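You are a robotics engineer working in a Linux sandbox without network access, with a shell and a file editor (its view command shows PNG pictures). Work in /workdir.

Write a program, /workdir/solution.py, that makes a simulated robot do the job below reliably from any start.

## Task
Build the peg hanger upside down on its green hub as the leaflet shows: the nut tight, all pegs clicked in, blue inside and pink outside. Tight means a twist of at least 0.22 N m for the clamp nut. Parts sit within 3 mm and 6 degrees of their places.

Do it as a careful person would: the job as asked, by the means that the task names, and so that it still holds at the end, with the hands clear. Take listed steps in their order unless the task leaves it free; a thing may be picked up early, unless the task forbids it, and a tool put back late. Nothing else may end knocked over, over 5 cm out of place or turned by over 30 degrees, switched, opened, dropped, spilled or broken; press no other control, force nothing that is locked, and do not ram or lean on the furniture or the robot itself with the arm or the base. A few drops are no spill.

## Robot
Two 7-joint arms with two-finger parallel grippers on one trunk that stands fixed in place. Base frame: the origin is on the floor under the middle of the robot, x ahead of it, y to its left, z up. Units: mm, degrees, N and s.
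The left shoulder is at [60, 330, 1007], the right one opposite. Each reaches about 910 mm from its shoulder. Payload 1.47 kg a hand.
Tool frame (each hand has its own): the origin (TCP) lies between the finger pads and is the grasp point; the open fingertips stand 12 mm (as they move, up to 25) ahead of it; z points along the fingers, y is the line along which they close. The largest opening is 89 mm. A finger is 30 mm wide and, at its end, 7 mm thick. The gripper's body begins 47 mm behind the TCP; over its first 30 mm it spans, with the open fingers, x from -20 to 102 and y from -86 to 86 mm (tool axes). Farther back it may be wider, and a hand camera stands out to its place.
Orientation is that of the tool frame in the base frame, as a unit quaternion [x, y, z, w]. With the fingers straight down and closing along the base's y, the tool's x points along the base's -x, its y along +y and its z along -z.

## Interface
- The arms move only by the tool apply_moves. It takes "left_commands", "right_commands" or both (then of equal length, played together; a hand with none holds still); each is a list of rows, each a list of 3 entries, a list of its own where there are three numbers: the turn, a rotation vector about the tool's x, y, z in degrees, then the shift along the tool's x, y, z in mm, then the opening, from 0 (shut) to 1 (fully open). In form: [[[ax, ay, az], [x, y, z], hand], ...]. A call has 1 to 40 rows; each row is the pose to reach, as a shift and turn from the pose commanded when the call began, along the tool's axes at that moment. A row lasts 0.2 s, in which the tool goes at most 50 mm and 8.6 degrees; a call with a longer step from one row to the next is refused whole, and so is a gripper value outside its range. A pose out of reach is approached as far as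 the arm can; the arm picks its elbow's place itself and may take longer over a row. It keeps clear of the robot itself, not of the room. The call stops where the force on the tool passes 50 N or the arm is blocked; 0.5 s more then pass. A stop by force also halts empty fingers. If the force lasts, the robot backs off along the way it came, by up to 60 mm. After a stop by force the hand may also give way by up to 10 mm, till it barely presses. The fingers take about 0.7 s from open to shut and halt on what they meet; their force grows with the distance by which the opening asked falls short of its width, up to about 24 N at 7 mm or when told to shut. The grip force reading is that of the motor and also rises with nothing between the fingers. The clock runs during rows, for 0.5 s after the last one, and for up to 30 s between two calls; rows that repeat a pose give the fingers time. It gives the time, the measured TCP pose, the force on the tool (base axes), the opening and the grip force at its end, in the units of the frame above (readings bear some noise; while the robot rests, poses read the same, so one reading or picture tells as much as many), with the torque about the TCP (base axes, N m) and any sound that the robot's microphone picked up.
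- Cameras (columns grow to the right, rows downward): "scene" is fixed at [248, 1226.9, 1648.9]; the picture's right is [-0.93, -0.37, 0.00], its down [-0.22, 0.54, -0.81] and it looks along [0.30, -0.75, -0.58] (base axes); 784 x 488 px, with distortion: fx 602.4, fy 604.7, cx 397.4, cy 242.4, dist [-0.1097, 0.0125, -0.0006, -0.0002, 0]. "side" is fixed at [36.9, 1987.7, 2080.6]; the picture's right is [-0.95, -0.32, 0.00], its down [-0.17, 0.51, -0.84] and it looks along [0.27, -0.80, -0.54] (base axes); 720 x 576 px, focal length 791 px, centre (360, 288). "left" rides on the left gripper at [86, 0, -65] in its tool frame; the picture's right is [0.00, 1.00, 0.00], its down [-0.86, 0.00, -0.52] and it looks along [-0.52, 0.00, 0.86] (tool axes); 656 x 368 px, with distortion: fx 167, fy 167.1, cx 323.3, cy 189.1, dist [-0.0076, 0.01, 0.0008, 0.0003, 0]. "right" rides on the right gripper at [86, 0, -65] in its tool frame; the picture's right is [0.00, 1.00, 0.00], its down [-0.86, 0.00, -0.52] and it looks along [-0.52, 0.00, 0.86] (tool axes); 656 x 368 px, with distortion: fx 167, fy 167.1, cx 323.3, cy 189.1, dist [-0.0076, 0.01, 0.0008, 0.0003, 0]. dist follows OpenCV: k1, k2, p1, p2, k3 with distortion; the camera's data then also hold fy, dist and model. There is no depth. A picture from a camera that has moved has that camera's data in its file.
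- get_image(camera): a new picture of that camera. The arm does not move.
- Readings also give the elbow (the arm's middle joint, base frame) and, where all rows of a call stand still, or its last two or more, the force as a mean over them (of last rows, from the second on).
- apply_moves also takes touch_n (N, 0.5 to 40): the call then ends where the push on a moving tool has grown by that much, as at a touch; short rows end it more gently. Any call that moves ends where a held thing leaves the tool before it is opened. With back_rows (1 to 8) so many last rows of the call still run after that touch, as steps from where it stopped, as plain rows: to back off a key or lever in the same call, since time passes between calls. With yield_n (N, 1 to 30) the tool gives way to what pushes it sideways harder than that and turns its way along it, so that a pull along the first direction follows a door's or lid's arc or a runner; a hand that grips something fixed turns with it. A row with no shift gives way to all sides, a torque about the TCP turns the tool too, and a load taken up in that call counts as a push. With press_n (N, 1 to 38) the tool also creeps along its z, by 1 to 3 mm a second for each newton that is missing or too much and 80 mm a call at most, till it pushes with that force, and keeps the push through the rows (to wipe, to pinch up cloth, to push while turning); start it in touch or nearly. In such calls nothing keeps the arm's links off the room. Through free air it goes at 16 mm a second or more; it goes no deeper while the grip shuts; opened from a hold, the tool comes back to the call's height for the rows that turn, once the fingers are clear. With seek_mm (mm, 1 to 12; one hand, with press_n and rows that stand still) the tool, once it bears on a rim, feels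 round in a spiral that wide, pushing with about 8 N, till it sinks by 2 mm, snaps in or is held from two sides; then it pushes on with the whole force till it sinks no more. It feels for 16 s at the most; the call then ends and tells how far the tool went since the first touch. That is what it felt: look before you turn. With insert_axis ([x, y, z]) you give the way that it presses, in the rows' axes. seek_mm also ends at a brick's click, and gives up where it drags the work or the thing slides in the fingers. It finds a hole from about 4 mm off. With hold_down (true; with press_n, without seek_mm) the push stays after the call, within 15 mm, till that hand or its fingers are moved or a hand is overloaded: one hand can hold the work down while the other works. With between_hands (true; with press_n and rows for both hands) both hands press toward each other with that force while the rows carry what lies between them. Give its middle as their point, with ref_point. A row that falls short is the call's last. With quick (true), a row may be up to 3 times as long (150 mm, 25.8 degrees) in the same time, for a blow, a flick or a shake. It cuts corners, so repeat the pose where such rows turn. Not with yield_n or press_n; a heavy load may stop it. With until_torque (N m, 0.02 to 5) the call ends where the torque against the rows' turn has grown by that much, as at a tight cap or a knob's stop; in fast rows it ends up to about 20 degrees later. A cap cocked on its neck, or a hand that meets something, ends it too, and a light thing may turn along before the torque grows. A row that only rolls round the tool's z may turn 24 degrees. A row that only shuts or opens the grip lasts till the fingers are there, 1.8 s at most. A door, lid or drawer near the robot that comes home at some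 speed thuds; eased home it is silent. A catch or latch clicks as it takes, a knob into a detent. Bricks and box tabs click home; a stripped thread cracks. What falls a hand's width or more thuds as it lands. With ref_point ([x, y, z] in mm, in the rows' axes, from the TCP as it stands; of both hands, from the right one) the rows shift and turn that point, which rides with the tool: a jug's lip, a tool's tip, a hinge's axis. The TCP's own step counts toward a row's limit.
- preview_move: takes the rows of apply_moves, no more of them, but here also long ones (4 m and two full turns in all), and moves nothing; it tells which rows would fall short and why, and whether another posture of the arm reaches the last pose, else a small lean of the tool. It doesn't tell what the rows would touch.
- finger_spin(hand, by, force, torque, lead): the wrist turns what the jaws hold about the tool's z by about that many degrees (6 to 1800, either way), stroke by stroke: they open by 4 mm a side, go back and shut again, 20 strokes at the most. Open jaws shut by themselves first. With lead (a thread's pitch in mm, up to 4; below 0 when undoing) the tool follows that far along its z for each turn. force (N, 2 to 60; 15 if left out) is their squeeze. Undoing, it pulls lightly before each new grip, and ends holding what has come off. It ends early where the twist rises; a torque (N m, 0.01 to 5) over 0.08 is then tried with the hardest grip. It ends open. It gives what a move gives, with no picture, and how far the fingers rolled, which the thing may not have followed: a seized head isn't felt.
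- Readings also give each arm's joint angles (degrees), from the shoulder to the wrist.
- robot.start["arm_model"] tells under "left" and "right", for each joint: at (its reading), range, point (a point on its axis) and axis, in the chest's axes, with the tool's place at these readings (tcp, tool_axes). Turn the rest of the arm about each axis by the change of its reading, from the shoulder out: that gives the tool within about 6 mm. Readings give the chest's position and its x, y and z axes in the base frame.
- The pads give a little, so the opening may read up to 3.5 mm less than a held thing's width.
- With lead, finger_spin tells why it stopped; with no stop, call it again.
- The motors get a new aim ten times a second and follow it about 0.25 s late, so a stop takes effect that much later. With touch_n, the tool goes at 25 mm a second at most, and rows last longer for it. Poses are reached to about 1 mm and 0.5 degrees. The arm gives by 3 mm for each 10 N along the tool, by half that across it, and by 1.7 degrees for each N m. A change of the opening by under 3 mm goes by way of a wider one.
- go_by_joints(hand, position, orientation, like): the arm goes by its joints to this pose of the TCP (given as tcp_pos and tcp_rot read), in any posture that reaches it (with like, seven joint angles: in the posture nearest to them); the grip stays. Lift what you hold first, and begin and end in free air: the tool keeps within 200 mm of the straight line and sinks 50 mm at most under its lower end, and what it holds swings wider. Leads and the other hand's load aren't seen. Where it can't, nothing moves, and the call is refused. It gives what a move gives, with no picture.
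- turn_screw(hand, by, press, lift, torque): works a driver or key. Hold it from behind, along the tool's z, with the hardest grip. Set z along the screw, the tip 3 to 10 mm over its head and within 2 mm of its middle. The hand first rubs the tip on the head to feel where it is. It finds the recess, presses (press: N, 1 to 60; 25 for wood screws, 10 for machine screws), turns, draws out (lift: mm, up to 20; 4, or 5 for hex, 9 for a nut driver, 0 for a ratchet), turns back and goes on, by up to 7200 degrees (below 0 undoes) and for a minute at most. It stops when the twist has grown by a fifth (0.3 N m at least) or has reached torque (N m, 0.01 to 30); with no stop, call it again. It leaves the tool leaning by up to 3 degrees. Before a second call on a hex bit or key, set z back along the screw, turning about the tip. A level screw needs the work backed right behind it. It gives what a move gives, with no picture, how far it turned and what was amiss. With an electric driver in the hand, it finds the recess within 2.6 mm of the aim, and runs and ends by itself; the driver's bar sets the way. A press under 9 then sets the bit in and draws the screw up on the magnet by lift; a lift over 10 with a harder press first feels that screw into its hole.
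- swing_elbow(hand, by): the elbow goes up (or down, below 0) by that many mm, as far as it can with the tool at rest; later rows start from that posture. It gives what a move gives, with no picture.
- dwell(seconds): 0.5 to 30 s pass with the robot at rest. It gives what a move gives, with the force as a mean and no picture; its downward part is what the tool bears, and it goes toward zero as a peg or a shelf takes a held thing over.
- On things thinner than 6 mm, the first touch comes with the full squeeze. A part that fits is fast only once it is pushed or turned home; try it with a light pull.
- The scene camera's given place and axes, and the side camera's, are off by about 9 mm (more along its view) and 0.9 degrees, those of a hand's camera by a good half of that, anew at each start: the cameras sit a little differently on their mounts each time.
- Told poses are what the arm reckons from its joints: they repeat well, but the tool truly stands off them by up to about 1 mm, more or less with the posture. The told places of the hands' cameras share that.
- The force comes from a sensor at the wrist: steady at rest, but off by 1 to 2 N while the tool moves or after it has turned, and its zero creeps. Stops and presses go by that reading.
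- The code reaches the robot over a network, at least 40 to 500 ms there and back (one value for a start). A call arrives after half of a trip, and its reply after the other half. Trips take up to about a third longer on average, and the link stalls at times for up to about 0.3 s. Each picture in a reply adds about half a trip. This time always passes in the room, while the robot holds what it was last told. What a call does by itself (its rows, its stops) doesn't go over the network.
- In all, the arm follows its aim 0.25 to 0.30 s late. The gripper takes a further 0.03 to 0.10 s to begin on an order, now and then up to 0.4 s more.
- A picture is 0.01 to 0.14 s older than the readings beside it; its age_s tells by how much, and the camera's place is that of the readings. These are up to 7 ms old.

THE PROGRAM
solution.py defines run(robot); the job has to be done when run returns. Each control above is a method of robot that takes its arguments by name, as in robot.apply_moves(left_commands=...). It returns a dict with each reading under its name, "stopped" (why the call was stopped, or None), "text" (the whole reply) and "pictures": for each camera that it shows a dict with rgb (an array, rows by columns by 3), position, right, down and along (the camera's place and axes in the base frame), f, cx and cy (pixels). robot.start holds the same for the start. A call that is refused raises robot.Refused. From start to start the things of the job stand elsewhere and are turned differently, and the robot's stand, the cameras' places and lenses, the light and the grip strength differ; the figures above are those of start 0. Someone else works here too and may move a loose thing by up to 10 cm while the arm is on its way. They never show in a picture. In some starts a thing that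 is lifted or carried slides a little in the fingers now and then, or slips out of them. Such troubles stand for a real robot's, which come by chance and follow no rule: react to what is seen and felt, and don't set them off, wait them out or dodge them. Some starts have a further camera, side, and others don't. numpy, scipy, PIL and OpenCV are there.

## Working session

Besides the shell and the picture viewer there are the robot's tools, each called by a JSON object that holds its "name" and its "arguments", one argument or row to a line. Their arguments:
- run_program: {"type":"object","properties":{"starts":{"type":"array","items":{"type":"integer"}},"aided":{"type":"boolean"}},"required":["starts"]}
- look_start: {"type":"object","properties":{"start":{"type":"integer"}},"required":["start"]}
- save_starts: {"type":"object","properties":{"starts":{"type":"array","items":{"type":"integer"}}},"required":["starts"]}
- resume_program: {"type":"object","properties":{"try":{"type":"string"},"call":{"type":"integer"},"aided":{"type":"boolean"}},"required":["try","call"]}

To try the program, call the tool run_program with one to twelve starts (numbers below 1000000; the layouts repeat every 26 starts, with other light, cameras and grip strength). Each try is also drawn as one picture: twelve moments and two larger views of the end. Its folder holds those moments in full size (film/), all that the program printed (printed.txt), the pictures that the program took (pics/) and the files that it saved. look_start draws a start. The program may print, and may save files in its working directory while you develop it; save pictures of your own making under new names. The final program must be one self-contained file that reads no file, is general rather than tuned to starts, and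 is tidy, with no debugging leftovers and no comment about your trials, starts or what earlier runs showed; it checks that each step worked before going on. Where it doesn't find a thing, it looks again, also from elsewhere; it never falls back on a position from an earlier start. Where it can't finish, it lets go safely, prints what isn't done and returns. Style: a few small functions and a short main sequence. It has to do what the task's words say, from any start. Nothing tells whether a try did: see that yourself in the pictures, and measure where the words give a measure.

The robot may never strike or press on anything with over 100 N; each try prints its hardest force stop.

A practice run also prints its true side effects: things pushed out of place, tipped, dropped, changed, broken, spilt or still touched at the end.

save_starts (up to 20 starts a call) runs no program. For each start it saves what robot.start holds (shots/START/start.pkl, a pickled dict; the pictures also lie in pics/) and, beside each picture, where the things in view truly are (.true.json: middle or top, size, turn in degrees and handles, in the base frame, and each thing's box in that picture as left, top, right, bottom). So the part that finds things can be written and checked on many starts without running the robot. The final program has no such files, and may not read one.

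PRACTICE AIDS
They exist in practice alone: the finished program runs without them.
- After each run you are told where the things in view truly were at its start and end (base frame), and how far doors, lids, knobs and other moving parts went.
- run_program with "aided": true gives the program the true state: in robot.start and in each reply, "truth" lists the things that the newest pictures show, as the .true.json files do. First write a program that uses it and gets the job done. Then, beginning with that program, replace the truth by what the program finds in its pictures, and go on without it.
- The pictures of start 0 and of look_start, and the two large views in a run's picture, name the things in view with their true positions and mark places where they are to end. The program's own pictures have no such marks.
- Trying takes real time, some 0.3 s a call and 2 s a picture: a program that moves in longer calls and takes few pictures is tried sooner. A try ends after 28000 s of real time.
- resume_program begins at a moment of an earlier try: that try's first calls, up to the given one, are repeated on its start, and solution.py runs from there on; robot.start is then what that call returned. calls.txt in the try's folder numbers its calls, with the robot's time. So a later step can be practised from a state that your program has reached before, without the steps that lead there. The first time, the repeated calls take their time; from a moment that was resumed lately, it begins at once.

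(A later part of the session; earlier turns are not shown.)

```bash
cd /workdir && cat src/f_bench.py src/g_plan.py
```

```text
# ---------------------------------------------------------------- the bench

# Views: the yaw, distance and lean of the camera; for the loose parts, first the place beside the hub.
HUB_VIEWS = [(0, 260, 25), (-140, 190, 0), (-70, 170, 0), (0, 160, 35), (70, 170, 0), (100, 200, 30), (140, 190, 0)]
CHECK_VIEWS = [[(-80, 210, 10), (0, 230, 0), (80, 210, 10)], [(140, 260, 0), (40, 240, 30), (-40, 240, 30), (-140, 260, 0)]]
TABLE_VIEWS = [[(-30, 150, 0, 300, 10), (-30, 330, 80, 270, 20), (-30, 330, 0, 340, 0), (-30, 330, -80, 270, 20)],
               [(130, 150, 0, 260, 10), (100, 450, 0, 280, 10), (-130, 480, 120, 280, 0), (-130, 120, -120, 260, 0),
                (-50, 60, -60, 260, 35), (0, 80, 0, 280, 40)]]
CLOSE_VIEWS = [(-135, 180, -40), (-45, 180, -40), (0, 200, -15), (45, 180, -40), (135, 180, -40)]


class Bench:
    """What is known of the things on the table, and the hands' ways over them."""

    def __init__(self, robot):
        self.hands = [Hand(robot, "left"), Hand(robot, "right")]
        self.hub, self.table, self.outline = None, 0.0, None
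        self.fixed, self.parts, self.holes = np.zeros((0, 3)), [], []

    def other(self, hand):
        return self.hands[hand is self.hands[0]]

    def nearest(self, part):
        return min(self.hands, key=lambda hand: apart(hand.pose, part.pose))

    def loose(self, kind):
        return [part for part in self.parts if part.kind == kind and not part.mounted]

    def missing(self, kind):
        return COUNTS[kind] - sum(part.kind == kind for part in self.parts)

    def from_edge(self, points):
        return -(points[..., :2] @ self.outline[:, :2].T + self.outline[:, 2]).max(-1)

    def is_open(self, points):
        """Which points are over the table and not over the leaflet."""
        leaflet = Heights(self.tall, self.table)
        return (self.from_edge(points) > 0) & (leaflet.tops[leaflet.cells(points)] < self.table + 25)

    def points(self, *skipped):
        return np.concatenate([self.fixed] + [part.points() for part in self.parts if part not in skipped])

    def heights(self, *skipped, under=1e4):
        points = self.points(*skipped)
        return Heights(points[points[:, 2] < self.table + under], self.table)

    def swing(self, hand, goal):
        """Swings a hand to a pose or over it, rising first as far as the way there needs."""
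        tops = self.heights(hand.held)
        for height in min(hand.pose[2, 3], goal[2, 3]) + np.arange(0, 400, 15):
            start = hand.raised(hand.pose, height)
            way = np.linspace(hand.solve(start, hand.joints)[0][0], hand.solve(hand.raised(goal, height))[0][0], 50)
            if tops.room(hand.forward(way)[0], hand.body()) > 18:
                break
        else:
            raise Trouble("there is no free way for the hand")
        if np.linalg.norm(place(start) - place(hand.pose)) > 3:
            hand.move(start)
        if hand.swing(way[-1]):
            raise Trouble("the hand didn't get through")

    def park(self, *hands):
        for hand in hands:
            if apart(hand.pose, hand.home) > 20:
                self.swing(hand, hand.home)

    def travel(self, hand, *poses, opening=None):
        """Takes a hand through poses in free air, with the other one out of the way."""
        self.park(self.other(hand))
        self.swing(hand, poses[0])
        if opening is not None or np.linalg.norm(place(poses[-1]) - place(hand.pose)) > 4:
            hand.move(*poses, opening=opening, step=20)

    def view(self, hand, target, yaw, distance, lean):
        """A picture of a point; the camera leans and backs off as much more as reach and room ask for."""
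        tops, away = self.heights(hand.held), flat(*target, bearing(target - hand.shoulder))
        for more, back in sorted(itertools.product(range(-20, 50, 5), range(0, 150, 30)), key=lambda way: abs(way[0]) + way[1]):
            pose = away @ turn(Y, -more) @ pointing(yaw, lean) @ shift(z=-distance - back) @ inv(CAMERA)
            if hand.reaches(pose)[0] and tops.room(pose, hand.body()) > 30:
                self.travel(hand, pose, opening=None if hand.held or hand.opening == 89 else 89)
                break
        return hand.picture()

    def hide(self, picture, part):
        """The picture without what stands between the camera and a part."""
        own, others = part.points(), self.points(part)[len(self.fixed) if part is self.hub else 0:]
        others = others[others[:, 2] > own[:, 2].min() + 11]
        nearest = KDTree(picture.project(own)).query(picture.project(others))[1]
        return picture.without(others[picture.distance(others) < picture.distance(own)[nearest]])

    def find_hub(self):
        """Finds the hub, the table's height and the leaflet, and calibrates both cameras on the hub."""
        self.park(*self.hands)
        for x, z in ((520, 90), (420, 130)):
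            overview = []
            for hand, y in itertools.product(self.hands, (-280, 0)):
                self.travel(hand, shift(*hand.shoulder + [x, y * hand.side, z]) @ pointing(0) @ inv(CAMERA))
                overview.append(hand.picture())
            rough = find_hub(overview)
            if rough is not None:
                break
        else:
            raise Trouble("the hub isn't to be seen")
        self.set_hub(rough, overview)
        pictures = {hand: [picture for picture in overview if picture.hand is hand] +
                    [self.view(hand, place(rough), *view) for view in HUB_VIEWS] for hand in self.hands[::-1]}
        (first, first_met), (second, second_met) = (calibrate(hand, views, rough) for hand, views in pictures.items())
        if min(first_met, second_met) < 0.2:
            raise Trouble("the views of the hub don't agree")
        self.set_hub(first @ screw(unscrew(inv(first) @ second) / 2), overview)
        return [picture for views in pictures.values() for picture in views[:4] + views[-1:]]

    def set_hub(self, pose, overview):
        self.hub, self.table = Part("hub", pose), pose[2, 3] - JIG_HEIGHT
        self.tall = find_tall(overview, pose)
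        self.fixed = np.r_[apply(pose, JIG), self.tall]

    def locate(self, pictures, kind, middle, half, cell):
        """The likeliest part of a kind, other than the known ones, in the room round a middle; and its score."""
        alike = np.concatenate([self.tall] + [part.points() for part in self.parts + [self.hub] if COLOURS[part.kind] == COLOURS[kind]])
        top, points = plane(middle[:2], 800, self.table, 4), plane(middle[:2], half, self.table, cell)[:, :, None]
        top, room = top[self.is_open(top) & (self.from_edge(top) > 8)], points + np.arange(0, 160, cell)[:, None] * Z
        filled = carve([picture.without(alike[:0]).blacked(picture.covered(alike, 9) | ~picture.covered(top)) for picture in pictures], room, COLOURS[kind])
        return search(np.where(self.is_open(points), filled, -1), room, kind)

    def find_strays(self, pictures, kind):
        """Looks for missing parts that may lie in any way, first all over the table and then from close by."""
        for _ in range(self.missing(kind) + 2):
            if self.missing(kind) < 1:
                return
            part, score = self.locate(pictures, kind, place(self.hub.pose) + 50, (330, 720), 4)
            note("coarse", kind, round(score, 2), part=part.pose, kind=kind)
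            if score < 0.1:
                return
            hand = min(self.hands, key=lambda hand: np.linalg.norm(part.middle() - hand.shoulder))
            self.parts.append(part)
            close = [self.view(hand, part.middle(), *view) for view in CLOSE_VIEWS]
            part, score = self.locate(close, kind, self.parts.pop().middle(), 110, 2.5)
            pictures += close
            found = score > 0.1 and measure_stray([self.hide(picture, part) for picture in close], part, self.table)
            note("fine", round(score, 2), found, "rest", part.rest(), np.round(getattr(part, "fits", [0])[:3], 1), part=part.pose, kind=kind)
            if found:
                self.parts.append(part)

    def survey(self, pictures=()):
        """Finds all loose parts anew; while some are missing, it looks again from elsewhere."""
        mounted, pictures = [part for part in self.parts if part.mounted], list(pictures)
        hidden = np.concatenate([apply(self.hub.pose, JIG)] + [part.points() for part in mounted])
        points = plane(place(self.hub.pose)[:2] + 50, (330, 720), self.table)
        for views in TABLE_VIEWS:
            for hand in sorted(self.hands, key=lambda hand: -apart(hand.pose, hand.home)):
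                pictures += [self.view(hand, place(self.hub.pose) + [x, y * hand.side, -JIG_HEIGHT], yaw * hand.side, *view)
                             for x, y, yaw, *view in views]
            clear = [picture.without(hidden) for picture in pictures]
            self.outline = find_table(clear, points) if self.outline is None else self.outline
            self.parts = mounted + [part for kind in COUNTS if len([part for part in mounted if part.kind == kind]) < COUNTS[kind]
                                    for part in find_upright(clear, points, kind) if self.is_open(part.middle())]
            if not any(self.missing(kind) > 0 for kind in COUNTS):
                break
        for part in self.parts:
            if part.kind in SOCKETS and not part.mounted and all(apart(part.pose, hole) > 10 for hole in self.holes):
                self.holes.append(part.pose)
                self.fixed = np.r_[self.fixed, solid((-24, 24, -24, 24, 0, RACK_HEIGHT)) + [*place(part.pose)[:2], self.table]]
        for kind in COUNTS:
            self.find_strays(pictures, kind)


# ---------------------------------------------------------------- planning

class Hold:
    """How a part is held that rests in a certain way.

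    A grip is a cost and a frame on the part that lies back mm ahead of the TCP. A slant is a cost, a swivel,
    a roll and an opening: the hand comes down turned by so much, and the closing fingers turn the part into
    the grip. The hand takes a last look from hover mm over a pick, and goes straight for clear mm over a goal.
    """

    def __init__(self, rest, grips, slants, width, spread, back=FINGERTIP, hover=28, clear=25):
        self.costs, self.frames = (np.array(column) for column in zip(*sorted(grips, key=lambda grip: grip[0])))
        self.grips, self.slants, self.back, self.rest = self.frames @ shift(z=-back), sorted(slants), back, rest
        self.width, self.opening, self.hover, self.clear, self.spread = width, self.slants[0][3], hover, clear, spread

    def up(self, pose):
        return pose[:3, :3] @ self.rest[2, :3]

    def picks(self, pose, swivel, roll, opening):
        frames = pose @ self.frames
        frames[:, :3, :3] = turn(self.up(pose), swivel)[:3, :3] @ frames[:, :3, :3]
        return shift(*self.up(pose) * (opening / 2 + 4) * sine(roll)) @ frames @ turn(X, roll) @ shift(z=-self.back)


def both_ways(*angles):
    return sorted({sign * angle for angle in angles for sign in (1, -1)})


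def lengthwise(rest, stations, width, swivels=(0, 15, 30)):
    """The hold of a long part that lies on the table; stations are costs and places along it, from its middle."""
    grips = [(cost + abs(tilt) / 8 + 2 * (side == 0), inv(rest) @ shift(x, 0, 2.5 + 15 * sine(tilt)) @ pointing(side, tilt))
             for cost, x in stations for side in (0, 180) for tilt in both_ways(0, 12, 24, 36) + [48, 58]]
    slants = [(abs(swivel) / 4 + abs(roll) / 2, swivel, roll, {0: 28, 15: 36, 30: 48, 45: 64}[abs(swivel)])
              for swivel in both_ways(*swivels) for roll in both_ways(0, 5, 10)]
    return Hold(rest, grips, slants, width, (4 * (rest[2, 2] > 0.9), 3, 0, 0, 0, 2))


def nut_hold(rest, height, width):
    grips = [(tilt / 4, inv(rest) @ shift(z=height + 15 * sine(tilt)) @ pointing(0, tilt)) for tilt in range(0, 51, 10)]
    slants = [(abs(swivel) / 90, swivel, 0, width + 13) for swivel in range(-180, 180, 15)]
    return Hold(rest, grips, slants, width, (4, 4, 0, 0, 0, 0), hover=32, clear=17)


def peg_holds(upright, *others):
    grips = [(abs(z - 54) / 5 + abs(tilt) / 8, shift(z=z) @ pointing(side, tilt))
             for z in (47, 54, 62, 72) for side in (0, 180) for tilt in both_ways(0, 8, 16, 24, 32) + [40, 48]]
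    slants = [(abs(swivel) / 4, swivel, 0, 26 + abs(swivel) // 5) for swivel in both_ways(0, 15, 30)]
    stations = [(1, -22), (0, -14), (30, -2), (30, 12), (30, 26)]
    return [Hold(upright, grips, slants, 12, (0.25, 1, 0, 0, 0, 0), back=0, hover=60, clear=55)] + [
        lengthwise(rest, stations, width) for rest, width in zip(others, (13, 13, 17, 17))]


# One hold for each way of resting. Only an upright one sets a part in its place; from the others it changes hands.
HOLDS = {"arm": [lengthwise(RESTS["arm"][0], [(abs(x - 52) / 20 + max(x - 102, 0) / 4, x - 66.5) for x in range(2, 143, 10)], 18, (0, 15, 30, 45))] +
                [lengthwise(rest, [(abs(abs(x) - 45) / 10, x) for x in range(-65, 66, 10)], width)
                 for rest, width in zip(RESTS["arm"][1:], (13, 13, 18))],
         "nut": [nut_hold(RESTS["nut"][0], 6.5, 33), nut_hold(RESTS["nut"][1], 12, 72)],
         **{colour: peg_holds(*RESTS[colour]) for colour in SOCKETS}}
RISE, HAND_OVER, SET_ASIDE = 80, 20, 40
EXITS = [(np.zeros(2), 0)] + [(way * ring(heading)[:2], yaw) for yaw in (0, 25, -25, 50, -50)
                              for way in range(20, 121, 20) for heading in range(0, 360, 30)]

# A goal is a place on a host part: its pose in the host's frame, and the (cost, yaw) turns that it allows.
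Goal = namedtuple("Goal", "host offset turns")
Pick = namedtuple("Pick", "cost hand part hold grip opening route")


def way_out(hand, part, lifted, grip, body, tops, floor):
    """The hand's route from just over a pick to free air; a part that lies under the jig is drawn out sideways."""
    shape, tip = SHAPES[part.kind][::3], shift(*apply(lifted, FINGERTIP * Z))
    for way, yaw in EXITS:
        out = shift(*way) @ about(tip, turn(Z, yaw)) @ lifted
        if tops.room(out @ inv(grip), shape) > 0:
            line = lifted @ screw(np.linspace(0, unscrew(inv(lifted) @ out), 14))
            if not way.any() or (floor.room(line[3:] @ inv(grip), shape) > 0 and all(tops.room(pose, body) > 1.5 for pose in line[::-1])
                                 and hand.reaches(line, RISE - 15).all()):
                return [lifted, out, shift(z=RISE - 15) @ out]


def pick_options(bench, part, skipped=None):
    """The cheapest way to take a part up, for each hand and grip that has one."""
    hold, tops, floor, found = HOLDS[part.kind][part.rest()], bench.heights(part, skipped), bench.heights(part, skipped, under=45), {}
    up = hold.up(part.pose)
    descent = np.array([shift(*up * way) for way in np.linspace(0, hold.hover, 1 if up[2] > 0.999 else 4)])
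    for hand, (cost, swivel, roll, opening) in itertools.product(bench.hands, hold.slants):
        todo = np.array([i for i in range(len(hold.grips)) if (hand, i) not in found], int)
        if len(hold.grips) - len(todo) > 40:
            continue
        picks = hold.picks(part.pose, swivel, roll, opening)
        for i in todo[hand.reaches(picks[todo], RISE)]:
            if tops.room(descent @ picks[i], gripper(opening)) < 1:
                continue
            if swivel and part.kind == "arm":
                swept = about(shift(*place(part.pose @ hold.frames[i])), turn(up, np.linspace(0, swivel, 7))) @ part.pose
                if floor.room(swept, SHAPES["arm"]) < -1:
                    continue
            route = way_out(hand, part, shift(*15 * up) @ picks[i], hold.grips[i], gripper(opening), tops, floor)
            if route:
                found[hand, i] = Pick(cost + hold.costs[i], hand, part, hold, hold.grips[i], opening, np.array([picks[i], *route]))
    return found


def place_options(bench, name, goal, skipped=None):
    """The cheapest turn of a goal, as (cost, offset), for each hand and grip that can put a part there."""
    hold, tops, found = HOLDS[name][0], bench.heights(skipped), {}
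    usable = np.arange(1 if name == "nut" else len(hold.grips))
    for hand, (cost, yaw) in itertools.product(bench.hands, sorted(goal.turns)):
        todo = np.array([i for i in usable if (hand, i) not in found], int)
        tools = goal.host.pose @ goal.offset @ turn(Z, yaw) @ hold.grips
        for i in todo[hand.reaches(tools[todo], hold.clear)]:
            if tops.room(tools[i], gripper(hold.opening)) > -2:
                found[hand, i] = cost, goal.offset @ turn(Z, yaw)
    return found


def cheapest(picks, places):
    """The cheapest (cost, pick, offset) that takes a part to a goal; offset is None if it has to be set aside first."""
    ways, takers = [(pick.cost + SET_ASIDE, pick, None) for pick in picks.values()], {hand: way for (hand, _), way in places.items()}
    for key, pick in picks.items():
        if pick.part.rest():
            ways += [(pick.cost + HAND_OVER, pick, way[1]) for hand, way in takers.items() if hand is not pick.hand and pick.cost < 30]
        elif key in places:
            ways.append((pick.cost + places[key][0], pick, places[key][1]))
    return min(ways, key=lambda way: way[0], default=(1000, None, None))


def next_move(bench, name, goals):
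    """Shares the goals out among the loose parts, and gives the pick, the goal and the offset to begin with."""
    parts = bench.loose(name)
    places = [place_options(bench, name, goal) for goal in goals]
    ways = [[cheapest(picks, options) for options in places] for picks in (pick_options(bench, part) for part in parts)]
    costs = np.reshape([[way[0] for way in row] for row in ways], (len(parts), len(goals)))
    pairs = [(i, j) for i, j in zip(*linear_sum_assignment(costs ** 1.5)) if ways[i][j][1]]
    if not pairs:
        raise Trouble(f"no {NAMES[name]} is found within reach")
    i, j = min(pairs, key=lambda pair: apart(parts[pair[0]].pose @ MIDDLES[name], bench.hub.pose) if name == "arm" else -costs[pair])
    return ways[i][j][1], goals[j], ways[i][j][2]


def pushes(part):
    """Pushes on a lying part, each as a point on its axis, a way, and the pose in which that should leave the part."""
    middle, half = part.pose @ MIDDLES[part.kind], {"arm": 76, "nut": 0}.get(part.kind, 40)
    for station, heading, length in itertools.product(both_ways(0, 0.75 * half), range(0, 360, 45), (35, 70)):
        point, way = apply(middle, station * X), length * ring(bearing(middle[:3, 0]) + heading)
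        along, across, _ = length * ring(heading) * station / (station ** 2 + half ** 2 / 3 + 1)
        if heading % 180 or not station:
            yield point, way, shift(*point + way) @ turn(Z, np.degrees(np.arctan2(across, 1 + along))) @ shift(*-point) @ part.pose


def push_route(bench, tops, own, point, way):
    """A hand and its route for a push with shut fingers: in along their length, the way itself, and out again."""
    body, ahead, backs = gripper(0), ring(bearing(way)), np.arange(-30, 120, 3)
    for tilt, yaw in itertools.product((0, 15, 30, -30, 45, 58), sorted(range(0, 360, 15), key=lambda yaw: -sine(yaw))):
        tool = flat(*point[:2], max(point[2] - 8, bench.table + 3), bearing(way) + yaw) @ pointing(0, tilt) @ shift(15 * np.sign(tilt), 0, -FINGERTIP)
        touching = (own.over(apply(tool, body[body[:, 2] > -16]) - backs[:, None, None] * ahead) < 1.5).any(1)
        start = shift(*-ahead * (backs[touching].max(initial=0) + 4)) @ tool
        end = shift(*way + 6 * ahead) @ start
        route = np.array([start @ shift(z=-70), start, end, end @ shift(z=-70)])
        if (not any(tops.hits(apply(pose, body)).any() for pose in np.linspace(route[:-1], route[1:], 9)[::-1].reshape(-1, 4, 4))
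                and tops.room(route[::3], body) > 3):
            for hand in bench.hands:
                if hand.reaches(route, 40).all():
                    return hand, route


def best_push(bench, part):
    """The push, as a hand, its route and the part's pose after it, that takes a part farthest into the open."""
    tops, own, others = bench.heights(part), Heights(part.points(), bench.table - 9), bench.points(part)
    tall, shape = KDTree(others[others[:, 2] > bench.table + 45, :2]), SHAPES[part.kind][::3]
    openness = lambda pose: np.minimum(tall.query(apply(pose, shape)[:, :2])[0], 80).mean()
    rubs = lambda pose: tops.hits(apply(shift(z=2) @ pose, shape)).mean()
    for point, way, pose in sorted(pushes(part), key=lambda push: -openness(push[2])):
        if (bench.from_edge(apply(pose, shape)).min() > 15 and bench.is_open(apply(pose, shape)).all()
                and max(rubs(pose), rubs((pose + part.pose) / 2)) <= rubs(part.pose) + 0.05):
            found = push_route(bench, tops, own, point, way)
            if found:
                return *found, pose


def resting_places(bench, hand):
    """Stacks of poses at which the held part could rest: empty holes of the rack for an upright peg, else the table."""
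    if hand.hold is HOLDS[hand.held.kind][0] and hand.held.kind in SOCKETS:
        return [hole @ turn(Z, both_ways(0, 30, 150) + [180]) for hole in bench.holes
                if all(apart(hole, part.pose) > 10 for part in bench.parts if part is not hand.held)]
    spots = plane(place(bench.hub.pose)[:2], (200, 500), bench.table, 40).reshape(-1, 3)
    spots = spots[bench.from_edge(spots) > np.ptp(SHAPES[hand.held.kind], axis=0).max() / 2 + 30]
    return [shift(*spot) @ turn(Z, np.arange(0, 360, 20)) @ hand.hold.rest
            for spot in sorted(spots, key=lambda spot: spot[0] + 0.5 * abs(spot[1] - hand.pose[1, 3] / 2))]


def free_spot(bench, hand, goals):
    """A pose at which the held part can be put down, and best be taken on to one of the goals."""
    part, tops = hand.held, bench.heights(hand.held)
    margin, lift = (20, 2) if hand.hold.back else (0, STEM + 1)
    around = np.array([shift(*margin * ring(heading)[:2], lift) for heading in range(0, 360, 60)])
    places, found = [place_options(bench, part.kind, goal, part) for goal in goals], []
    for poses in resting_places(bench, hand):
        for pose in poses[hand.reaches(poses @ hand.grip, RISE)]:
            if (tops.room(around @ pose, SHAPES[part.kind]) > 0
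                    and tops.room(shift(z=1 - lift) @ around @ pose @ hand.grip, gripper(hand.hold.opening)) > 0):
                picks = pick_options(bench, Part(part.kind, pose), part)
                found.append((min((cheapest(picks, options)[0] for options in places), default=0), pose))
                break
        if found and (found[-1][0] % HAND_OVER < 5 and found[-1][0] < SET_ASIDE or len(found) > 20):
            break
    return min(found, key=lambda way: way[0], default=(0, None))[1]


def meeting_place(bench, giver, taker, grip):
    """A pose of the held part in free air at which the hands come to it from either side, as much from above as can be."""
    tops, across = bench.heights(giver.held), np.eye(4)
    across[:3, :3] = Rotation.align_vectors([giver.side * Y], [grip[:3, 2] - giver.grip[:3, 2]])[0].as_matrix()
    turns = turn(Z, [0, 25, -25])[:, None] @ turn(Y, np.arange(0, 360, 20)) @ across @ shift(*-place(grip + giver.grip) / 2)
    turns = sorted(turns.reshape(-1, 4, 4), key=lambda pose: (pose @ (grip + giver.grip))[2, 2].round(1))[:30]
    for z, x, y in itertools.product((120, 200, 270), (430, 500, 570), (0, 120, -120, 240, -240)):
        poses = shift(x, y, bench.table + z) @ turns
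        for hand, tool in ((giver, giver.grip), (taker, grip)):
            poses = poses[hand.reaches(poses @ tool) & hand.reaches(poses @ tool @ shift(z=-120))]
        for pose in poses:
            if tops.room(pose @ giver.grip, giver.body()) > 30 and tops.room(pose @ grip, gripper(50)) > 30:
                return pose


def taking_over(bench, giver, goal):
    """The cheapest pick by which the other hand can take the held part on to a goal, and the goal's offset for it."""
    part, hold = giver.held, HOLDS[giver.held.kind][0]
    others, body = KDTree(apply(giver.grip, gripper(round(giver.width) + 12))), gripper(hold.opening)
    places = place_options(bench, part.kind, goal, part)
    for (taker, i), (_, offset) in sorted(places.items(), key=lambda way: way[1][0] + hold.costs[way[0][1]]):
        descent = np.array([shift(z=way) for way in (0, hold.hover / 2, hold.hover)]) @ hold.grips[i]
        if taker is not giver and all((others.query(apply(tool, body), distance_upper_bound=30)[0] > 4.5 - 0.08 * np.minimum(body[:, 2], 0)).all()
                                      for tool in descent):
            pose = meeting_place(bench, giver, taker, hold.grips[i])
            if pose is not None:
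                return Pick(0, taker, part, hold, hold.grips[i], hold.opening, pose @ descent), offset
    return None, None
```

```bash
cd /workdir && cat src/h_steps.py; cat tmp/spy.py; cat tmp/drop.py
```

```text
# ---------------------------------------------------------------- steps

TIGHT, PITCH, HUB_PLAY = 0.3, 1.25, 1.0


def close_on(pick, seen):
    """Comes down on a part that was just seen and shuts the fingers on it; gives the pick's route, moved with the part."""
    hand, part, hold = pick.hand, pick.part, pick.hold
    route, part.pose = seen @ inv(part.pose) @ pick.route, seen
    hand.move(shift(*hold.up(seen) * (hold.hover - 8)) @ route[0], route[0], step=4, touch_n=5)
    if np.linalg.norm(place(hand.pose) - place(route[0])) > 4:
        raise Trouble("the fingers met something on their way down")
    hand.move(opening=0)
    if abs(hand.width - hold.width) > (6 if part.kind in SOCKETS else 3.5):
        hand.move(opening=min(max(pick.opening, hand.width + 10), 89))
        raise Trouble(f"the fingers didn't get hold of the {part.name}")
    hand.held, hand.hold, hand.grip = part, hold, pick.grip @ screw(unscrew(inv(route[0]) @ hand.pose) * [1, 0, 1, 0, 1, 0])
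    return route


def take(bench, pick):
    """Takes a last look at a part, grasps it and lifts it into free air."""
    hand, part, hold = pick.hand, pick.part, pick.hold
    hover = shift(*hold.up(part.pose) * hold.hover) @ pick.route[0]
    bench.travel(hand, shift(z=RISE - hold.hover) @ hover, hover, opening=pick.opening)
    seen, met = best_fit([bench.hide(hand.picture(), part)], [part.pose], (SOLIDS if part.rest() else PIECES)[part.kind],
                         hold.spread, part.pose @ inv(hold.rest))
    note("last look", part.kind, unscrew(inv(part.pose) @ seen), met, part=seen, kind=part.kind)
    if not is_there(part, met):
        raise Trouble(f"the {part.name} isn't where it was")
    route = close_on(pick, seen)
    if part.kind in SOCKETS and part.rest():
        # The width tells better than a picture whether a peg lies flat or on its edge.
        hand.hold = min(HOLDS[part.kind][1:], key=lambda other: (abs(other.width - hand.width), other is not hold))
        hand.grip = inv(hand.hold.rest) @ hold.rest @ hand.grip
    if hand.move(*route[1:], step=10):
        raise Trouble(f"the {part.name} caught on something")


def let_go(hand):
    hand.held = None
    hand.move(opening=hand.hold.opening)
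    hand.move(shift(z=hand.hold.clear) @ hand.pose, step=15)


def look_in_hand(bench, hand):
    """Shows the held part to the other hand's camera, and measures how it has slid or swung between the pads."""
    part, other = hand.held, bench.other(hand)
    showing, watching = (shift(550, 0, bench.table + 250) @ turn(Y, -30) @ turn(X, -45 * each.side) @ pointing(0) for each in (hand, other))
    bench.travel(hand, showing @ shift(z=-25))
    bench.swing(other, watching @ shift(z=-125))
    other.move(watching @ shift(z=-125), opening=89)
    picture, pads = other.picture().without(apply(hand.pose, gripper(round(hand.width)))), hand.pose @ shift(z=15)
    slides = grid(range(-21, 22, 3), [0], range(-21, 22, 3), [0], range(-70, 71, 4), [0]).reshape(-1, 6)
    poses = about(pads, screw(slides)) @ part.pose
    cover = share(COLOURS[part.kind], picture.sample(apply(poses, SHAPES[part.kind][::7]))).mean(1) - abs(slides).sum(1) / 1000
    seen, met = best_fit([picture], [poses[cover.argmax()], part.pose], ALL_PIECES[part.kind], (3, 0.5, 3, 0, 3, 0), pads)
    note("shown", slides[cover.argmax()], round(cover.max(), 2), unscrew(inv(pads) @ seen @ inv(part.pose) @ pads), met, part=seen, kind=part.kind)
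    if met.max() > 0.2:
        hand.grip, part.pose = inv(seen) @ hand.pose, seen


def hand_over(bench, giver, goal):
    """Passes the held part to the other hand, if that can take it upright; gives the hand that has it and the goal's offset."""
    look_in_hand(bench, giver)
    pick, offset = taking_over(bench, giver, goal)
    if not pick:
        return giver, None
    taker, part, meeting = pick.hand, pick.part, pick.route[0] @ inv(pick.grip)
    bench.travel(giver, meeting @ giver.grip)
    bench.swing(taker, pick.route[-1] @ shift(z=-90))
    taker.move(pick.route[-1] @ shift(z=-90), pick.route[-1], opening=pick.opening, step=15)
    note("taking over", "taker", place(pick.grip), pick.grip[:3, 2], "giver", place(giver.grip), giver.grip[:3, 2])
    seen, part.pose = part.pose, meeting
    try:
        close_on(pick, seen)
        giver.held = None
        giver.move(opening=min(giver.width + 12, 89))
    finally:
        free = taker if giver.held else giver
        free.move(free.pose @ shift(z=-120), step=15)
    return taker, offset


def check_grip(bench, hand, picture):
    """Measures anew how an arm that is held upright sits between the pads."""
    part, pads = hand.held, hand.pose @ shift(z=15)
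    if hand.hold is HOLDS["arm"][0]:
        guesses = [part.pose @ shift(way) for way in (0, -6, 6)] + list(about(pads, turn(Y, both_ways(5, 10, 15))) @ part.pose)
        seen, met = best_fit([bench.hide(picture, part)], guesses, PIECES["arm"], (3, 1, 1, 0, 1, 1), pads)
        note("in hand", unscrew(inv(pads) @ seen @ inv(part.pose) @ pads), met, part=seen, kind="arm")
        if np.sort(met[1:])[-2] > 0.6:
            hand.grip, part.pose = inv(seen) @ hand.pose, seen
    else:
        note("in hand", part.kind, part=part.pose, kind=part.kind)


def sight(bench, hand, tool, target):
    """The nearest pose over the tool's goal from which the camera sees past the fingers to a target."""
    def lean(points):
        return bearing((points - place(CAMERA))[..., [2, 0]] * [1, -1])

    tops, body = bench.heights(hand.held), hand.body()
    for up, back in sorted(itertools.product((25, 40, 55, 90), range(0, 61, 10)), key=sum):
        poses = np.array([shift(*-way * ring(bearing(tool[:3, 0]))[:2], up) @ tool for way in (back, 0)])
        if (lean(apply(inv(poses[0]), target)) < lean(body[body[:, 2] > -46]).min() - 5
                and hand.reaches(poses).all() and tops.room(poses, body) > 3):
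            return poses
    return [shift(z=hand.hold.clear) @ tool] * 2


def aim_at_hub(bench, hand, goal, offset):
    """Brings the held part just over its goal and measures both; gives the tool's pose that would seat it."""
    tool = goal.host.pose @ offset @ hand.grip
    bench.travel(hand, shift(z=hand.hold.clear) @ tool, shift(z=min(hand.hold.clear, 20)) @ tool)
    picture = hand.picture()
    check_grip(bench, hand, picture)
    hub, met = measure([bench.hide(picture, goal.host)], goal.host.pose, PIECES["hub"], (0.7, 0.7, 0, 0, 0, 0))
    note("host", unscrew(inv(goal.host.pose) @ hub), met)
    return hub @ offset @ hand.grip


def aim_at_socket(bench, hand, goal, offset):
    """Measures a socket from close by and brings the held peg over it; gives the tool's pose that would seat it."""
    socket = goal.host.pose @ goal.offset
    look, above = sight(bench, hand, goal.host.pose @ offset @ hand.grip, apply(socket, STEM * Z))
    bench.travel(hand, look)
    picture = hand.picture()
    check_grip(bench, hand, picture)
    seen, met = best_fit([bench.hide(picture, goal.host)], [socket @ shift(y=way) for way in (0, 3, -3, 6, -6)], PIECES["socket"], (2, 2, 0, 0, 0, 0))
    note("socket", unscrew(inv(socket) @ seen), met, place(look) - place(goal.host.pose @ offset @ hand.grip))
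    if met[0] > 0.5:
        goal.host.pose = seen @ inv(goal.offset)
    tool = goal.host.pose @ offset @ hand.grip
    hand.move(above, shift(z=15) @ tool, step=10)
    return tool


def over(hand, tool):
    return hand.pose[2, 3] - tool[2, 3]


def seat_arm(bench, hand, goal, offset):
    """Lowers the arm's root hole onto its pin."""
    tool = aim_at_hub(bench, hand, goal, offset)
    hand.move(shift(z=14) @ tool, shift(z=-1) @ tool, step=2, touch_n=3)
    if over(hand, tool) > 2.5:
        hand.press(3, seek_mm=3)
    if over(hand, tool) > 2.5:
        return False
    hand.move(tool, step=1)
    return True


def seat_nut(bench, hand, goal, offset):
    """Sets the nut on the stud and screws it down till it is tight."""
    tool = aim_at_hub(bench, hand, goal, offset)
    hand.move(shift(z=14) @ tool, tool, step=2, touch_n=3)
    if over(hand, tool) > 10.5:
        hand.press(3, seek_mm=3)
    if over(hand, tool) > 10.5:
        return False
    nut, hand.held, way, stopped = hand.held, None, over(hand, tool), None
    while way > -8 and not stopped:
        if hand.width > hand.hold.width + 8:
            hand.move(shift(*place(tool) + max(way, 1) * Z - place(hand.pose)) @ hand.pose, opening=hand.width, step=2, touch_n=3)
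        reply = hand.robot.finger_spin(hand=hand.name, by=720, force=20, torque=TIGHT, lead=PITCH)
        stopped, way = hand.read(reply), way - PITCH * reply["fingers rolled"] / 360
    if way > 3 or "rose to the torque" not in hand.text:
        raise Trouble("the nut doesn't come down tight")
    hand.held = nut
    return True


def seat_peg(bench, hand, goal, offset):
    """Pushes the peg into its socket till it clicks."""
    tool, hand.sound = aim_at_socket(bench, hand, goal, offset), None
    hand.move(shift(z=11) @ tool, shift(z=-5) @ tool, step=1, touch_n=5)
    if hand.sound != "snap" and over(hand, tool) > 4:
        hand.press(4, seek_mm=4)
    for force in (7, 12):
        if hand.sound != "snap" and over(hand, tool) < 4:
            hand.press(force, rest=5)
    return hand.sound == "snap"


SEAT = {"arm": seat_arm, "nut": seat_nut, "blue": seat_peg, "pink": seat_peg}


def set_aside(bench, hand, goals=()):
    """Puts the held part down, an upright peg into the rack, where it can be taken with a better grip."""
    part, spot = hand.held, free_spot(bench, hand, goals)
    if spot is None:
        raise Trouble(f"there is no room to put the {part.name} down")
    bench.travel(hand, shift(z=RISE) @ spot @ hand.grip, shift(z=20) @ spot @ hand.grip)
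    check_grip(bench, hand, hand.picture())
    tool = spot @ hand.grip
    hand.move(shift(z=13) @ tool, shift(z=-6) @ tool, step=2, touch_n=3)
    if not hand.hold.back and over(hand, tool) > 4:
        hand.press(3, seek_mm=5)
    part.pose = spot
    let_go(hand)


def sits(bench, part, pictures):
    """Measures a mounted part, which may have turned a little with the hub; tells whether it is in its place."""
    if part.kind == "nut":
        return from_above(pictures, apply(part.pose, place(SPOKES @ shift(28, 0, 4))), "green").mean() > 0.4
    guesses = about(bench.hub.pose, turn(Z, [0, 2.5, -2.5])) @ part.pose
    spread = (1, 1, 1, 0, 0, 1) if part.kind == "arm" else (1, 1, 0, 0, 0, 0)
    seen, met = best_fit([bench.hide(picture, part) for picture in pictures], guesses, PIECES[part.kind], spread)
    note("sits", part.kind, len(pictures), unscrew(inv(part.pose) @ seen), met, part=seen, kind=part.kind)
    if not is_there(part, met) or seen[2, 3] > part.pose[2, 3] + 3.5 or apart(seen, part.pose) > (4 if part.kind == "arm" else 9):
        return False
    if part.kind == "arm":
        part.pose = shift(z=part.pose[2, 3] - seen[2, 3]) @ seen
    return True


def inspect(bench, parts):
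    """Looks at mounted parts from several sides; those that aren't in their places count as loose again."""
    for views in CHECK_VIEWS:
        pictures = [bench.view(bench.nearest(bench.hub), place(bench.hub.pose), *view) for view in views]
        parts = [part for part in parts if not sits(bench, part, pictures)]
        if not parts:
            return
    for part in parts:
        part.mounted = False
    raise Trouble(f"a {parts[0].name} isn't in its place")


def deliver(bench, hand, goal, offset):
    """Seats the held part at its goal, lets go and looks whether it sits there; a peg that pops out counts as loose."""
    part, hand.sound = hand.held, None
    for _ in range(2):
        if SEAT[part.kind](bench, hand, goal, offset):
            part.pose = goal.host.pose @ offset
            let_go(hand)
            part.mounted = hand.sound != "pop"
            return sits(bench, part, [hand.picture()]) or inspect(bench, [part])
        hand.move(shift(z=20) @ hand.pose, step=10)
    raise Trouble(f"the {part.name} doesn't go into its place")


def empty_hands(bench):
    for hand in bench.hands:
        if hand.held:
            try:
                look_in_hand(bench, hand)
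                set_aside(bench, hand)
            except Trouble as trouble:
                print(f"While putting a part down: {trouble}.")


def press_home(bench, peg):
    """Presses with shut fingertips on a peg that stands in its socket unclicked."""
    top, tops = apply(peg.pose, 80 * Z), bench.heights(peg)
    for yaw, tilt, hand in itertools.product((0, 90, 180, 270), (0, 20, 40), bench.hands):
        tool = flat(*top, bearing(top - hand.shoulder) + yaw) @ pointing(0, tilt) @ shift(15 * (tilt > 0), 0, -FINGERTIP)
        if hand.reaches(tool, 25)[0] and tops.room(tool, gripper(0)) > 2:
            bench.travel(hand, shift(z=25) @ tool, opening=0)
            hand.move(shift(z=8) @ tool, shift(z=-3) @ tool, step=1, touch_n=5)
            hand.press(10, rest=5)
            note("pressed home", over(hand, tool), hand.sound)
            hand.move(shift(z=25) @ tool, step=15)
            peg.mounted = True
            return inspect(bench, [peg])
    raise Trouble(f"the {peg.name} can't be pressed home")


def move_on(bench, name, goals):
    """Takes one part to one of the goals, or at least to where it is easier to take."""
    for part, goal in itertools.product(bench.loose(name), goals):
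        if name in SOCKETS and part.off(goal.host.pose @ goal.offset) < 6:
            return press_home(bench, part)
    pick, goal, offset = next_move(bench, name, goals)
    note("PLAN", name, pick=pick, goal=None if offset is None else goal.host.pose @ offset)
    hand = pick.hand
    take(bench, pick)
    if offset is not None and hand.hold is not HOLDS[name][0]:
        hand, offset = hand_over(bench, hand, goal)
    if offset is None:
        return set_aside(bench, hand, goals)
    deliver(bench, hand, goal, offset)


def mount(bench, name, goals):
    """Fills all the goals with loose parts of one kind; gives up after some tries in a row that fill none."""
    history = []
    while len(history) < 30:
        mounted = [part for part in bench.parts if part.mounted and part.kind == name]
        vacant = [goal for goal in goals if all(apart(part.pose, goal.host.pose @ goal.offset) > 20 for part in mounted)]
        history.append(len(vacant))
        if history[-7:] == [len(vacant)] * 7:
            break
        try:
            if not vacant:
                return inspect(bench, mounted)
            move_on(bench, name, vacant)
        except Trouble as trouble:
            print(f"Looking again: {trouble}.")
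            note("TROUBLE", trouble)
            empty_hands(bench)
            bench.survey()
            note("survey", parts=bench.parts)
    raise Trouble(f"a {NAMES[name]} couldn't be fitted")


def straighten(bench, arm, pin):
    """Takes an arm to either end of the hub's play in the jig and back to the middle, which leaves it straight."""
    hold, options = HOLDS["arm"][0], place_options(bench, "arm", pin, arm)
    if not options:
        raise Trouble("an arm can't be reached to set it straight")
    hand, i = min(options, key=lambda key: hold.costs[key[1]] + abs(hold.frames[key[1], 0, 3] - 102) / 2)
    hand.hold, tool = hold, bench.hub.pose @ pin.offset @ hold.grips[i]
    note("straighten", hand.name, place(hold.frames[i]), tool[:3, 2])
    bench.travel(hand, shift(z=hold.clear) @ tool, opening=44)
    if not hand.move(tool, step=4, touch_n=5):
        hand.move(opening=0)
        hand.move(*about(bench.hub.pose, turn(Z, [HUB_PLAY, -HUB_PLAY, 0])) @ tool, step=1, rest=2)
        arm.pose = bench.hub.pose @ pin.offset
    let_go(hand)


def align(bench, arms, pins):
    """Sets straight the arms that the nut has dragged askew."""
    pairs = [(arm, min(pins, key=lambda pin: arm.off(bench.hub.pose @ pin.offset))) for arm in arms]
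    for _ in range(3):
        pictures = [bench.view(bench.nearest(bench.hub), place(bench.hub.pose), *view) for view in CHECK_VIEWS[0]]
        skewed = [(arm, pin) for arm, pin in pairs if sits(bench, arm, pictures) and arm.off(bench.hub.pose @ pin.offset) > 2.5]
        note("skew", np.array([arm.off(bench.hub.pose @ pin.offset) for arm, pin in pairs]))
        if not skewed:
            return
        for arm, pin in skewed:
            straighten(bench, arm, pin)


def build(bench):
    bench.survey(bench.find_hub())
    note("survey", unscrew(bench.hub.pose), [hand.mount for hand in bench.hands], parts=bench.parts)
    pins = [Goal(bench.hub, spoke @ shift(PIN_RADIUS), [(0, 0)]) for spoke in SPOKES]
    mount(bench, "arm", pins)
    arms = [part for part in bench.parts if part.mounted]
    mount(bench, "nut", [Goal(bench.hub, shift(z=ARM_TOP), [(abs(yaw) / 90, yaw) for yaw in range(-180, 180, 15)])])
    turns = [(abs(yaw) / 3, yaw + side) for yaw in both_ways(0, 20, 45, 70) for side in (0, 180)]
    for colour, along in SOCKETS.items():
        align(bench, arms, pins)
        mount(bench, colour, [Goal(arm, shift(along, 0, BOSS_TOP - STEM), turns) for arm in arms])


def run(robot):
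    bench = Bench(robot)
    try:
        build(bench)
        print("The peg hanger is built.")
    except (Trouble, robot.Refused) as trouble:
        missing = {name: count - sum(part.mounted and part.kind == name for part in bench.parts) for name, count in COUNTS.items()}
        print(f"Stopped: {trouble}. Not fitted:", ", ".join(f"{count} x {NAMES[name]}" for name, count in missing.items() if count))
        empty_hands(bench)
    bench.park(*bench.hands)

import pickle, time as _time, traceback
np.set_printoptions(suppress=True, precision=1, linewidth=200)
class Spy:
    """dev only: logs every call"""
    KNOWN = ('t:', 'left_', 'right_', 'chest', 'left joints', 'right joints')
    def __init__(s, robot):
        s.robot, s.start, s.n, s.out, s.pics, s.Refused = robot, robot.start, 0, open('trace.txt', 'w'), [], robot.Refused
        s.clock = _time.process_time(); s.truth = None; s.states = []; s.last = robot.start
    def note(s, *a): print('   #', *a, file=s.out, flush=True)
    def __getattr__(s, name):
        def call(**k):
            cpu = _time.process_time() - s.clock
            hand = k.get('hand') or k.get('camera') or ('left' if 'left_commands' in k else 'right')
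            rows = k.get(hand + '_commands')
            opts = {a: np.round(b, 2).tolist() for a, b in k.items() if a not in ('hand', 'camera', 'orientation', 'like', 'insert_axis', 'position') and 'commands' not in a}
            try: r = getattr(s.robot, name)(**k)
            except Exception as e:
                print('REFUSED', name, hand, k.get('position'), opts, e, file=s.out, flush=True); raise
            s.n += 1
            if name == 'get_image':
                s.truth = r.get('truth')
                s.pics.append(dict(n=s.n, hand=hand, pic=r['pictures'][hand], truth=r.get('truth'), state=_state()))
                print(s.n, 'pic', hand, len(s.pics) - 1, f'cpu {cpu:.1f}' if cpu > 1 else '', file=s.out, flush=True)
            else:
                extra = [l.split('; the commanded')[0].replace('the force on the tool changed by as much as was asked', 'TOUCH')[:200] for l in r['text'].split('\n') if not l.startswith(s.KNOWN)]
                if name == 'go_by_joints':
                    dj = np.array(r[hand + '_joint angles']) - k['like']
                    if abs(dj).max() > 4: extra.append(f'JOINTS {dj.round().tolist()}')
                print(s.n, r.get('t'), name[:5], hand[0], f'{len(rows)}r' if rows else '', opts or '', r.get(hand + '_tcp_pos'), 'F', r.get(hand + '_ft_force'), 'w', r.get(hand + '_grip_width'), extra or '', f'cpu {cpu:.1f}' if cpu > 1 else '', file=s.out, flush=True)
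            s.clock = _time.process_time()
            return r
        return call
BENCH = []
_init = Bench.__init__
def _init2(s, robot): _init(s, robot); BENCH.append(s)
Bench.__init__ = _init2
def _state():
    if not BENCH: return None
    b = BENCH[0]
    return dict(hub=b.hub and b.hub.pose, table=b.table, parts=[(p.kind, p.pose.copy(), p.mounted) for p in b.parts],
                hands=[dict(pose=h.pose, width=h.width, mount=h.mount, balance=h.balance, grip=h.grip, held=b.parts.index(h.held) if h.held in b.parts else None) for h in b.hands])
def _err(pose, kind):
    if not SPY.truth: return ''
    name, c = {'arm': ('hanger arm', (66.5, 0, 7)), 'nut': ('clamp nut', (0, 0, 11))}.get(kind, ('swivel peg', (0, 0, 40.3)))
    c = apply(pose, c); th = [t for t in SPY.truth if t['name'] == name]
    if not th: return 'no truth'
    t = min(th, key=lambda t: np.linalg.norm(c - t['centre']))
    return f"ERR {c - t['centre']} yaw {(bearing(pose[:3, 0]) - t.get('yaw', 0) + 180) % 360 - 180:.1f} tilt {t.get('tilt')}"
def note(*a, part=None, kind=None, pick=None, goal=None, parts=None):
    a = [np.round(x, 2).tolist() if isinstance(x, np.ndarray) else x for x in a]
    if part is not None: a.append(_err(part, kind))
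    if pick is not None:
        k = pick.hold; g = k.rest @ pick.grip; f = pick.grip @ shift(z=k.back); a += ['rest', pick.part.rest(), 'cost', round(pick.cost)]
        a += [pick.hand.name, 'at', place(pick.part.pose), 'grip', place(f), 'tilt', round(np.degrees(np.arcsin(g[0, 2]))), 'side', int(g[0, 0] < 0) * 180, 'slant', unscrew(pick.route[0] @ inv(pick.part.pose @ pick.grip))[3:], 'exit', place(pick.route[2]) - place(pick.route[1]), 'goal', None if goal is None else np.r_[place(goal), bearing(goal[:3, 0])]]
    if parts is not None: a += ['\n     ' + '; '.join(f"{p.kind} {p.middle()[:2].round().astype(int).tolist()}" for p in parts if not p.mounted)]
    SPY.note(*a)
def final_check():
    b = BENCH[0]
    if not SPY.truth or not b.hub: return
    hand = b.hands[1]
    b.view(hand, place(b.hub.pose), 0, 330, 0); T = SPY.truth; b.park(hand)
    hub = [t for t in T if "hub" in t["name"]]; c = np.array(hub[0]["centre"] if hub else place(b.hub.pose)); yaw = hub[0]["yaw"] + 90 if hub else 0
    rel = lambda t: np.array(t["centre"]) - c
    ang = lambda t: round((bearing(rel(t)) + 36) % 72 - 36, 1)
    pegs = [t for t in T if "peg" in t["name"] and abs(t["centre"][2] - 839.5) < 1.1]
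    print("END hub", yaw if hub else None, "arms", sum("arm" in t["name"] and t["centre"][2] == 801 for t in T), "nut", [t["centre"][2] for t in T if "nut" in t["name"]], "pegs", len(pegs), "outer", [float(ang(t)) for t in pegs if np.hypot(*rel(t)[:2]) > 130], "tilt", max([t["tilt"] for t in pegs], default=0))
_run = run
def run(robot):
    global SPY
    SPY = Spy(robot)
    try:
        _run(SPY)
        final_check()
    except Exception: SPY.note(traceback.format_exc()); raise
    finally:
        if BENCH: pickle.dump(dict(fixed=BENCH[0].fixed.astype(np.float32), tall=getattr(BENCH[0], 'tall', None), outline=BENCH[0].outline), open('fixed.pkl', 'wb'))
        pickle.dump(SPY.pics, open('pics.pkl', 'wb'))

# dev only: lets carried parts fall now and then, as real slips do
DROPS = dict(arm=0.3, nut=0.3, blue=0.2, pink=0.2)
_take, _hswing = take, Hand.swing
def _rng():
    if not hasattr(SPY, "_r") or callable(SPY._r):
        SPY.__dict__["_r"] = np.random.default_rng(int(abs(SPY.start["left_tcp_pos"][0] * 10 + SPY.start["right_tcp_pos"][1] * 1000) + SPY.start["pictures"]["left"]["f"] * 100))
    return SPY._r
def _fall(hand, ahead, step):
    note("DROP", hand.held.kind, place(hand.pose))
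    hand.held = None
    hand.move(ahead, opening=hand.width + 25, step=step)
    hand.move(opening=0)
    raise Trouble("a part slipped out of the fingers")
def take(bench, pick):
    hand, rng = pick.hand, _rng()
    hand.fall_after = None
    if rng.random() < DROPS[pick.part.kind] and SPY.__dict__.get("falls", 0) < 3:
        SPY.__dict__["falls"] = SPY.__dict__.get("falls", 0) + 1
        if rng.random() < (0.15 if pick.part.kind in SOCKETS else 0.5):
            route = pick.route.copy()
            route[-1] = shift(z=-rng.uniform(0, 55)) @ route[-1]
            _take(bench, pick._replace(route=route))
            _fall(hand, shift(z=20) @ hand.pose, 10)
        _take(bench, pick)
        hand.fall_after = rng.uniform(0, 230)
    else:
        _take(bench, pick)
def _swing(hand, goal):
    if hand.held and getattr(hand, "fall_after", None) is not None:
        way = np.linspace(hand.joints, goal, 50); poses = hand.forward(way)[0]
        run = np.r_[0, np.cumsum(np.linalg.norm(np.diff(place(poses), axis=0), axis=1))]
        k = int(np.clip(np.searchsorted(run, hand.fall_after), 1, 42)); hand.fall_after = None
        _hswing(hand, way[k])
        _fall(hand, poses[min(k + 5, 49)], 30)
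    return _hswing(hand, goal)
Hand.swing = _swing
```

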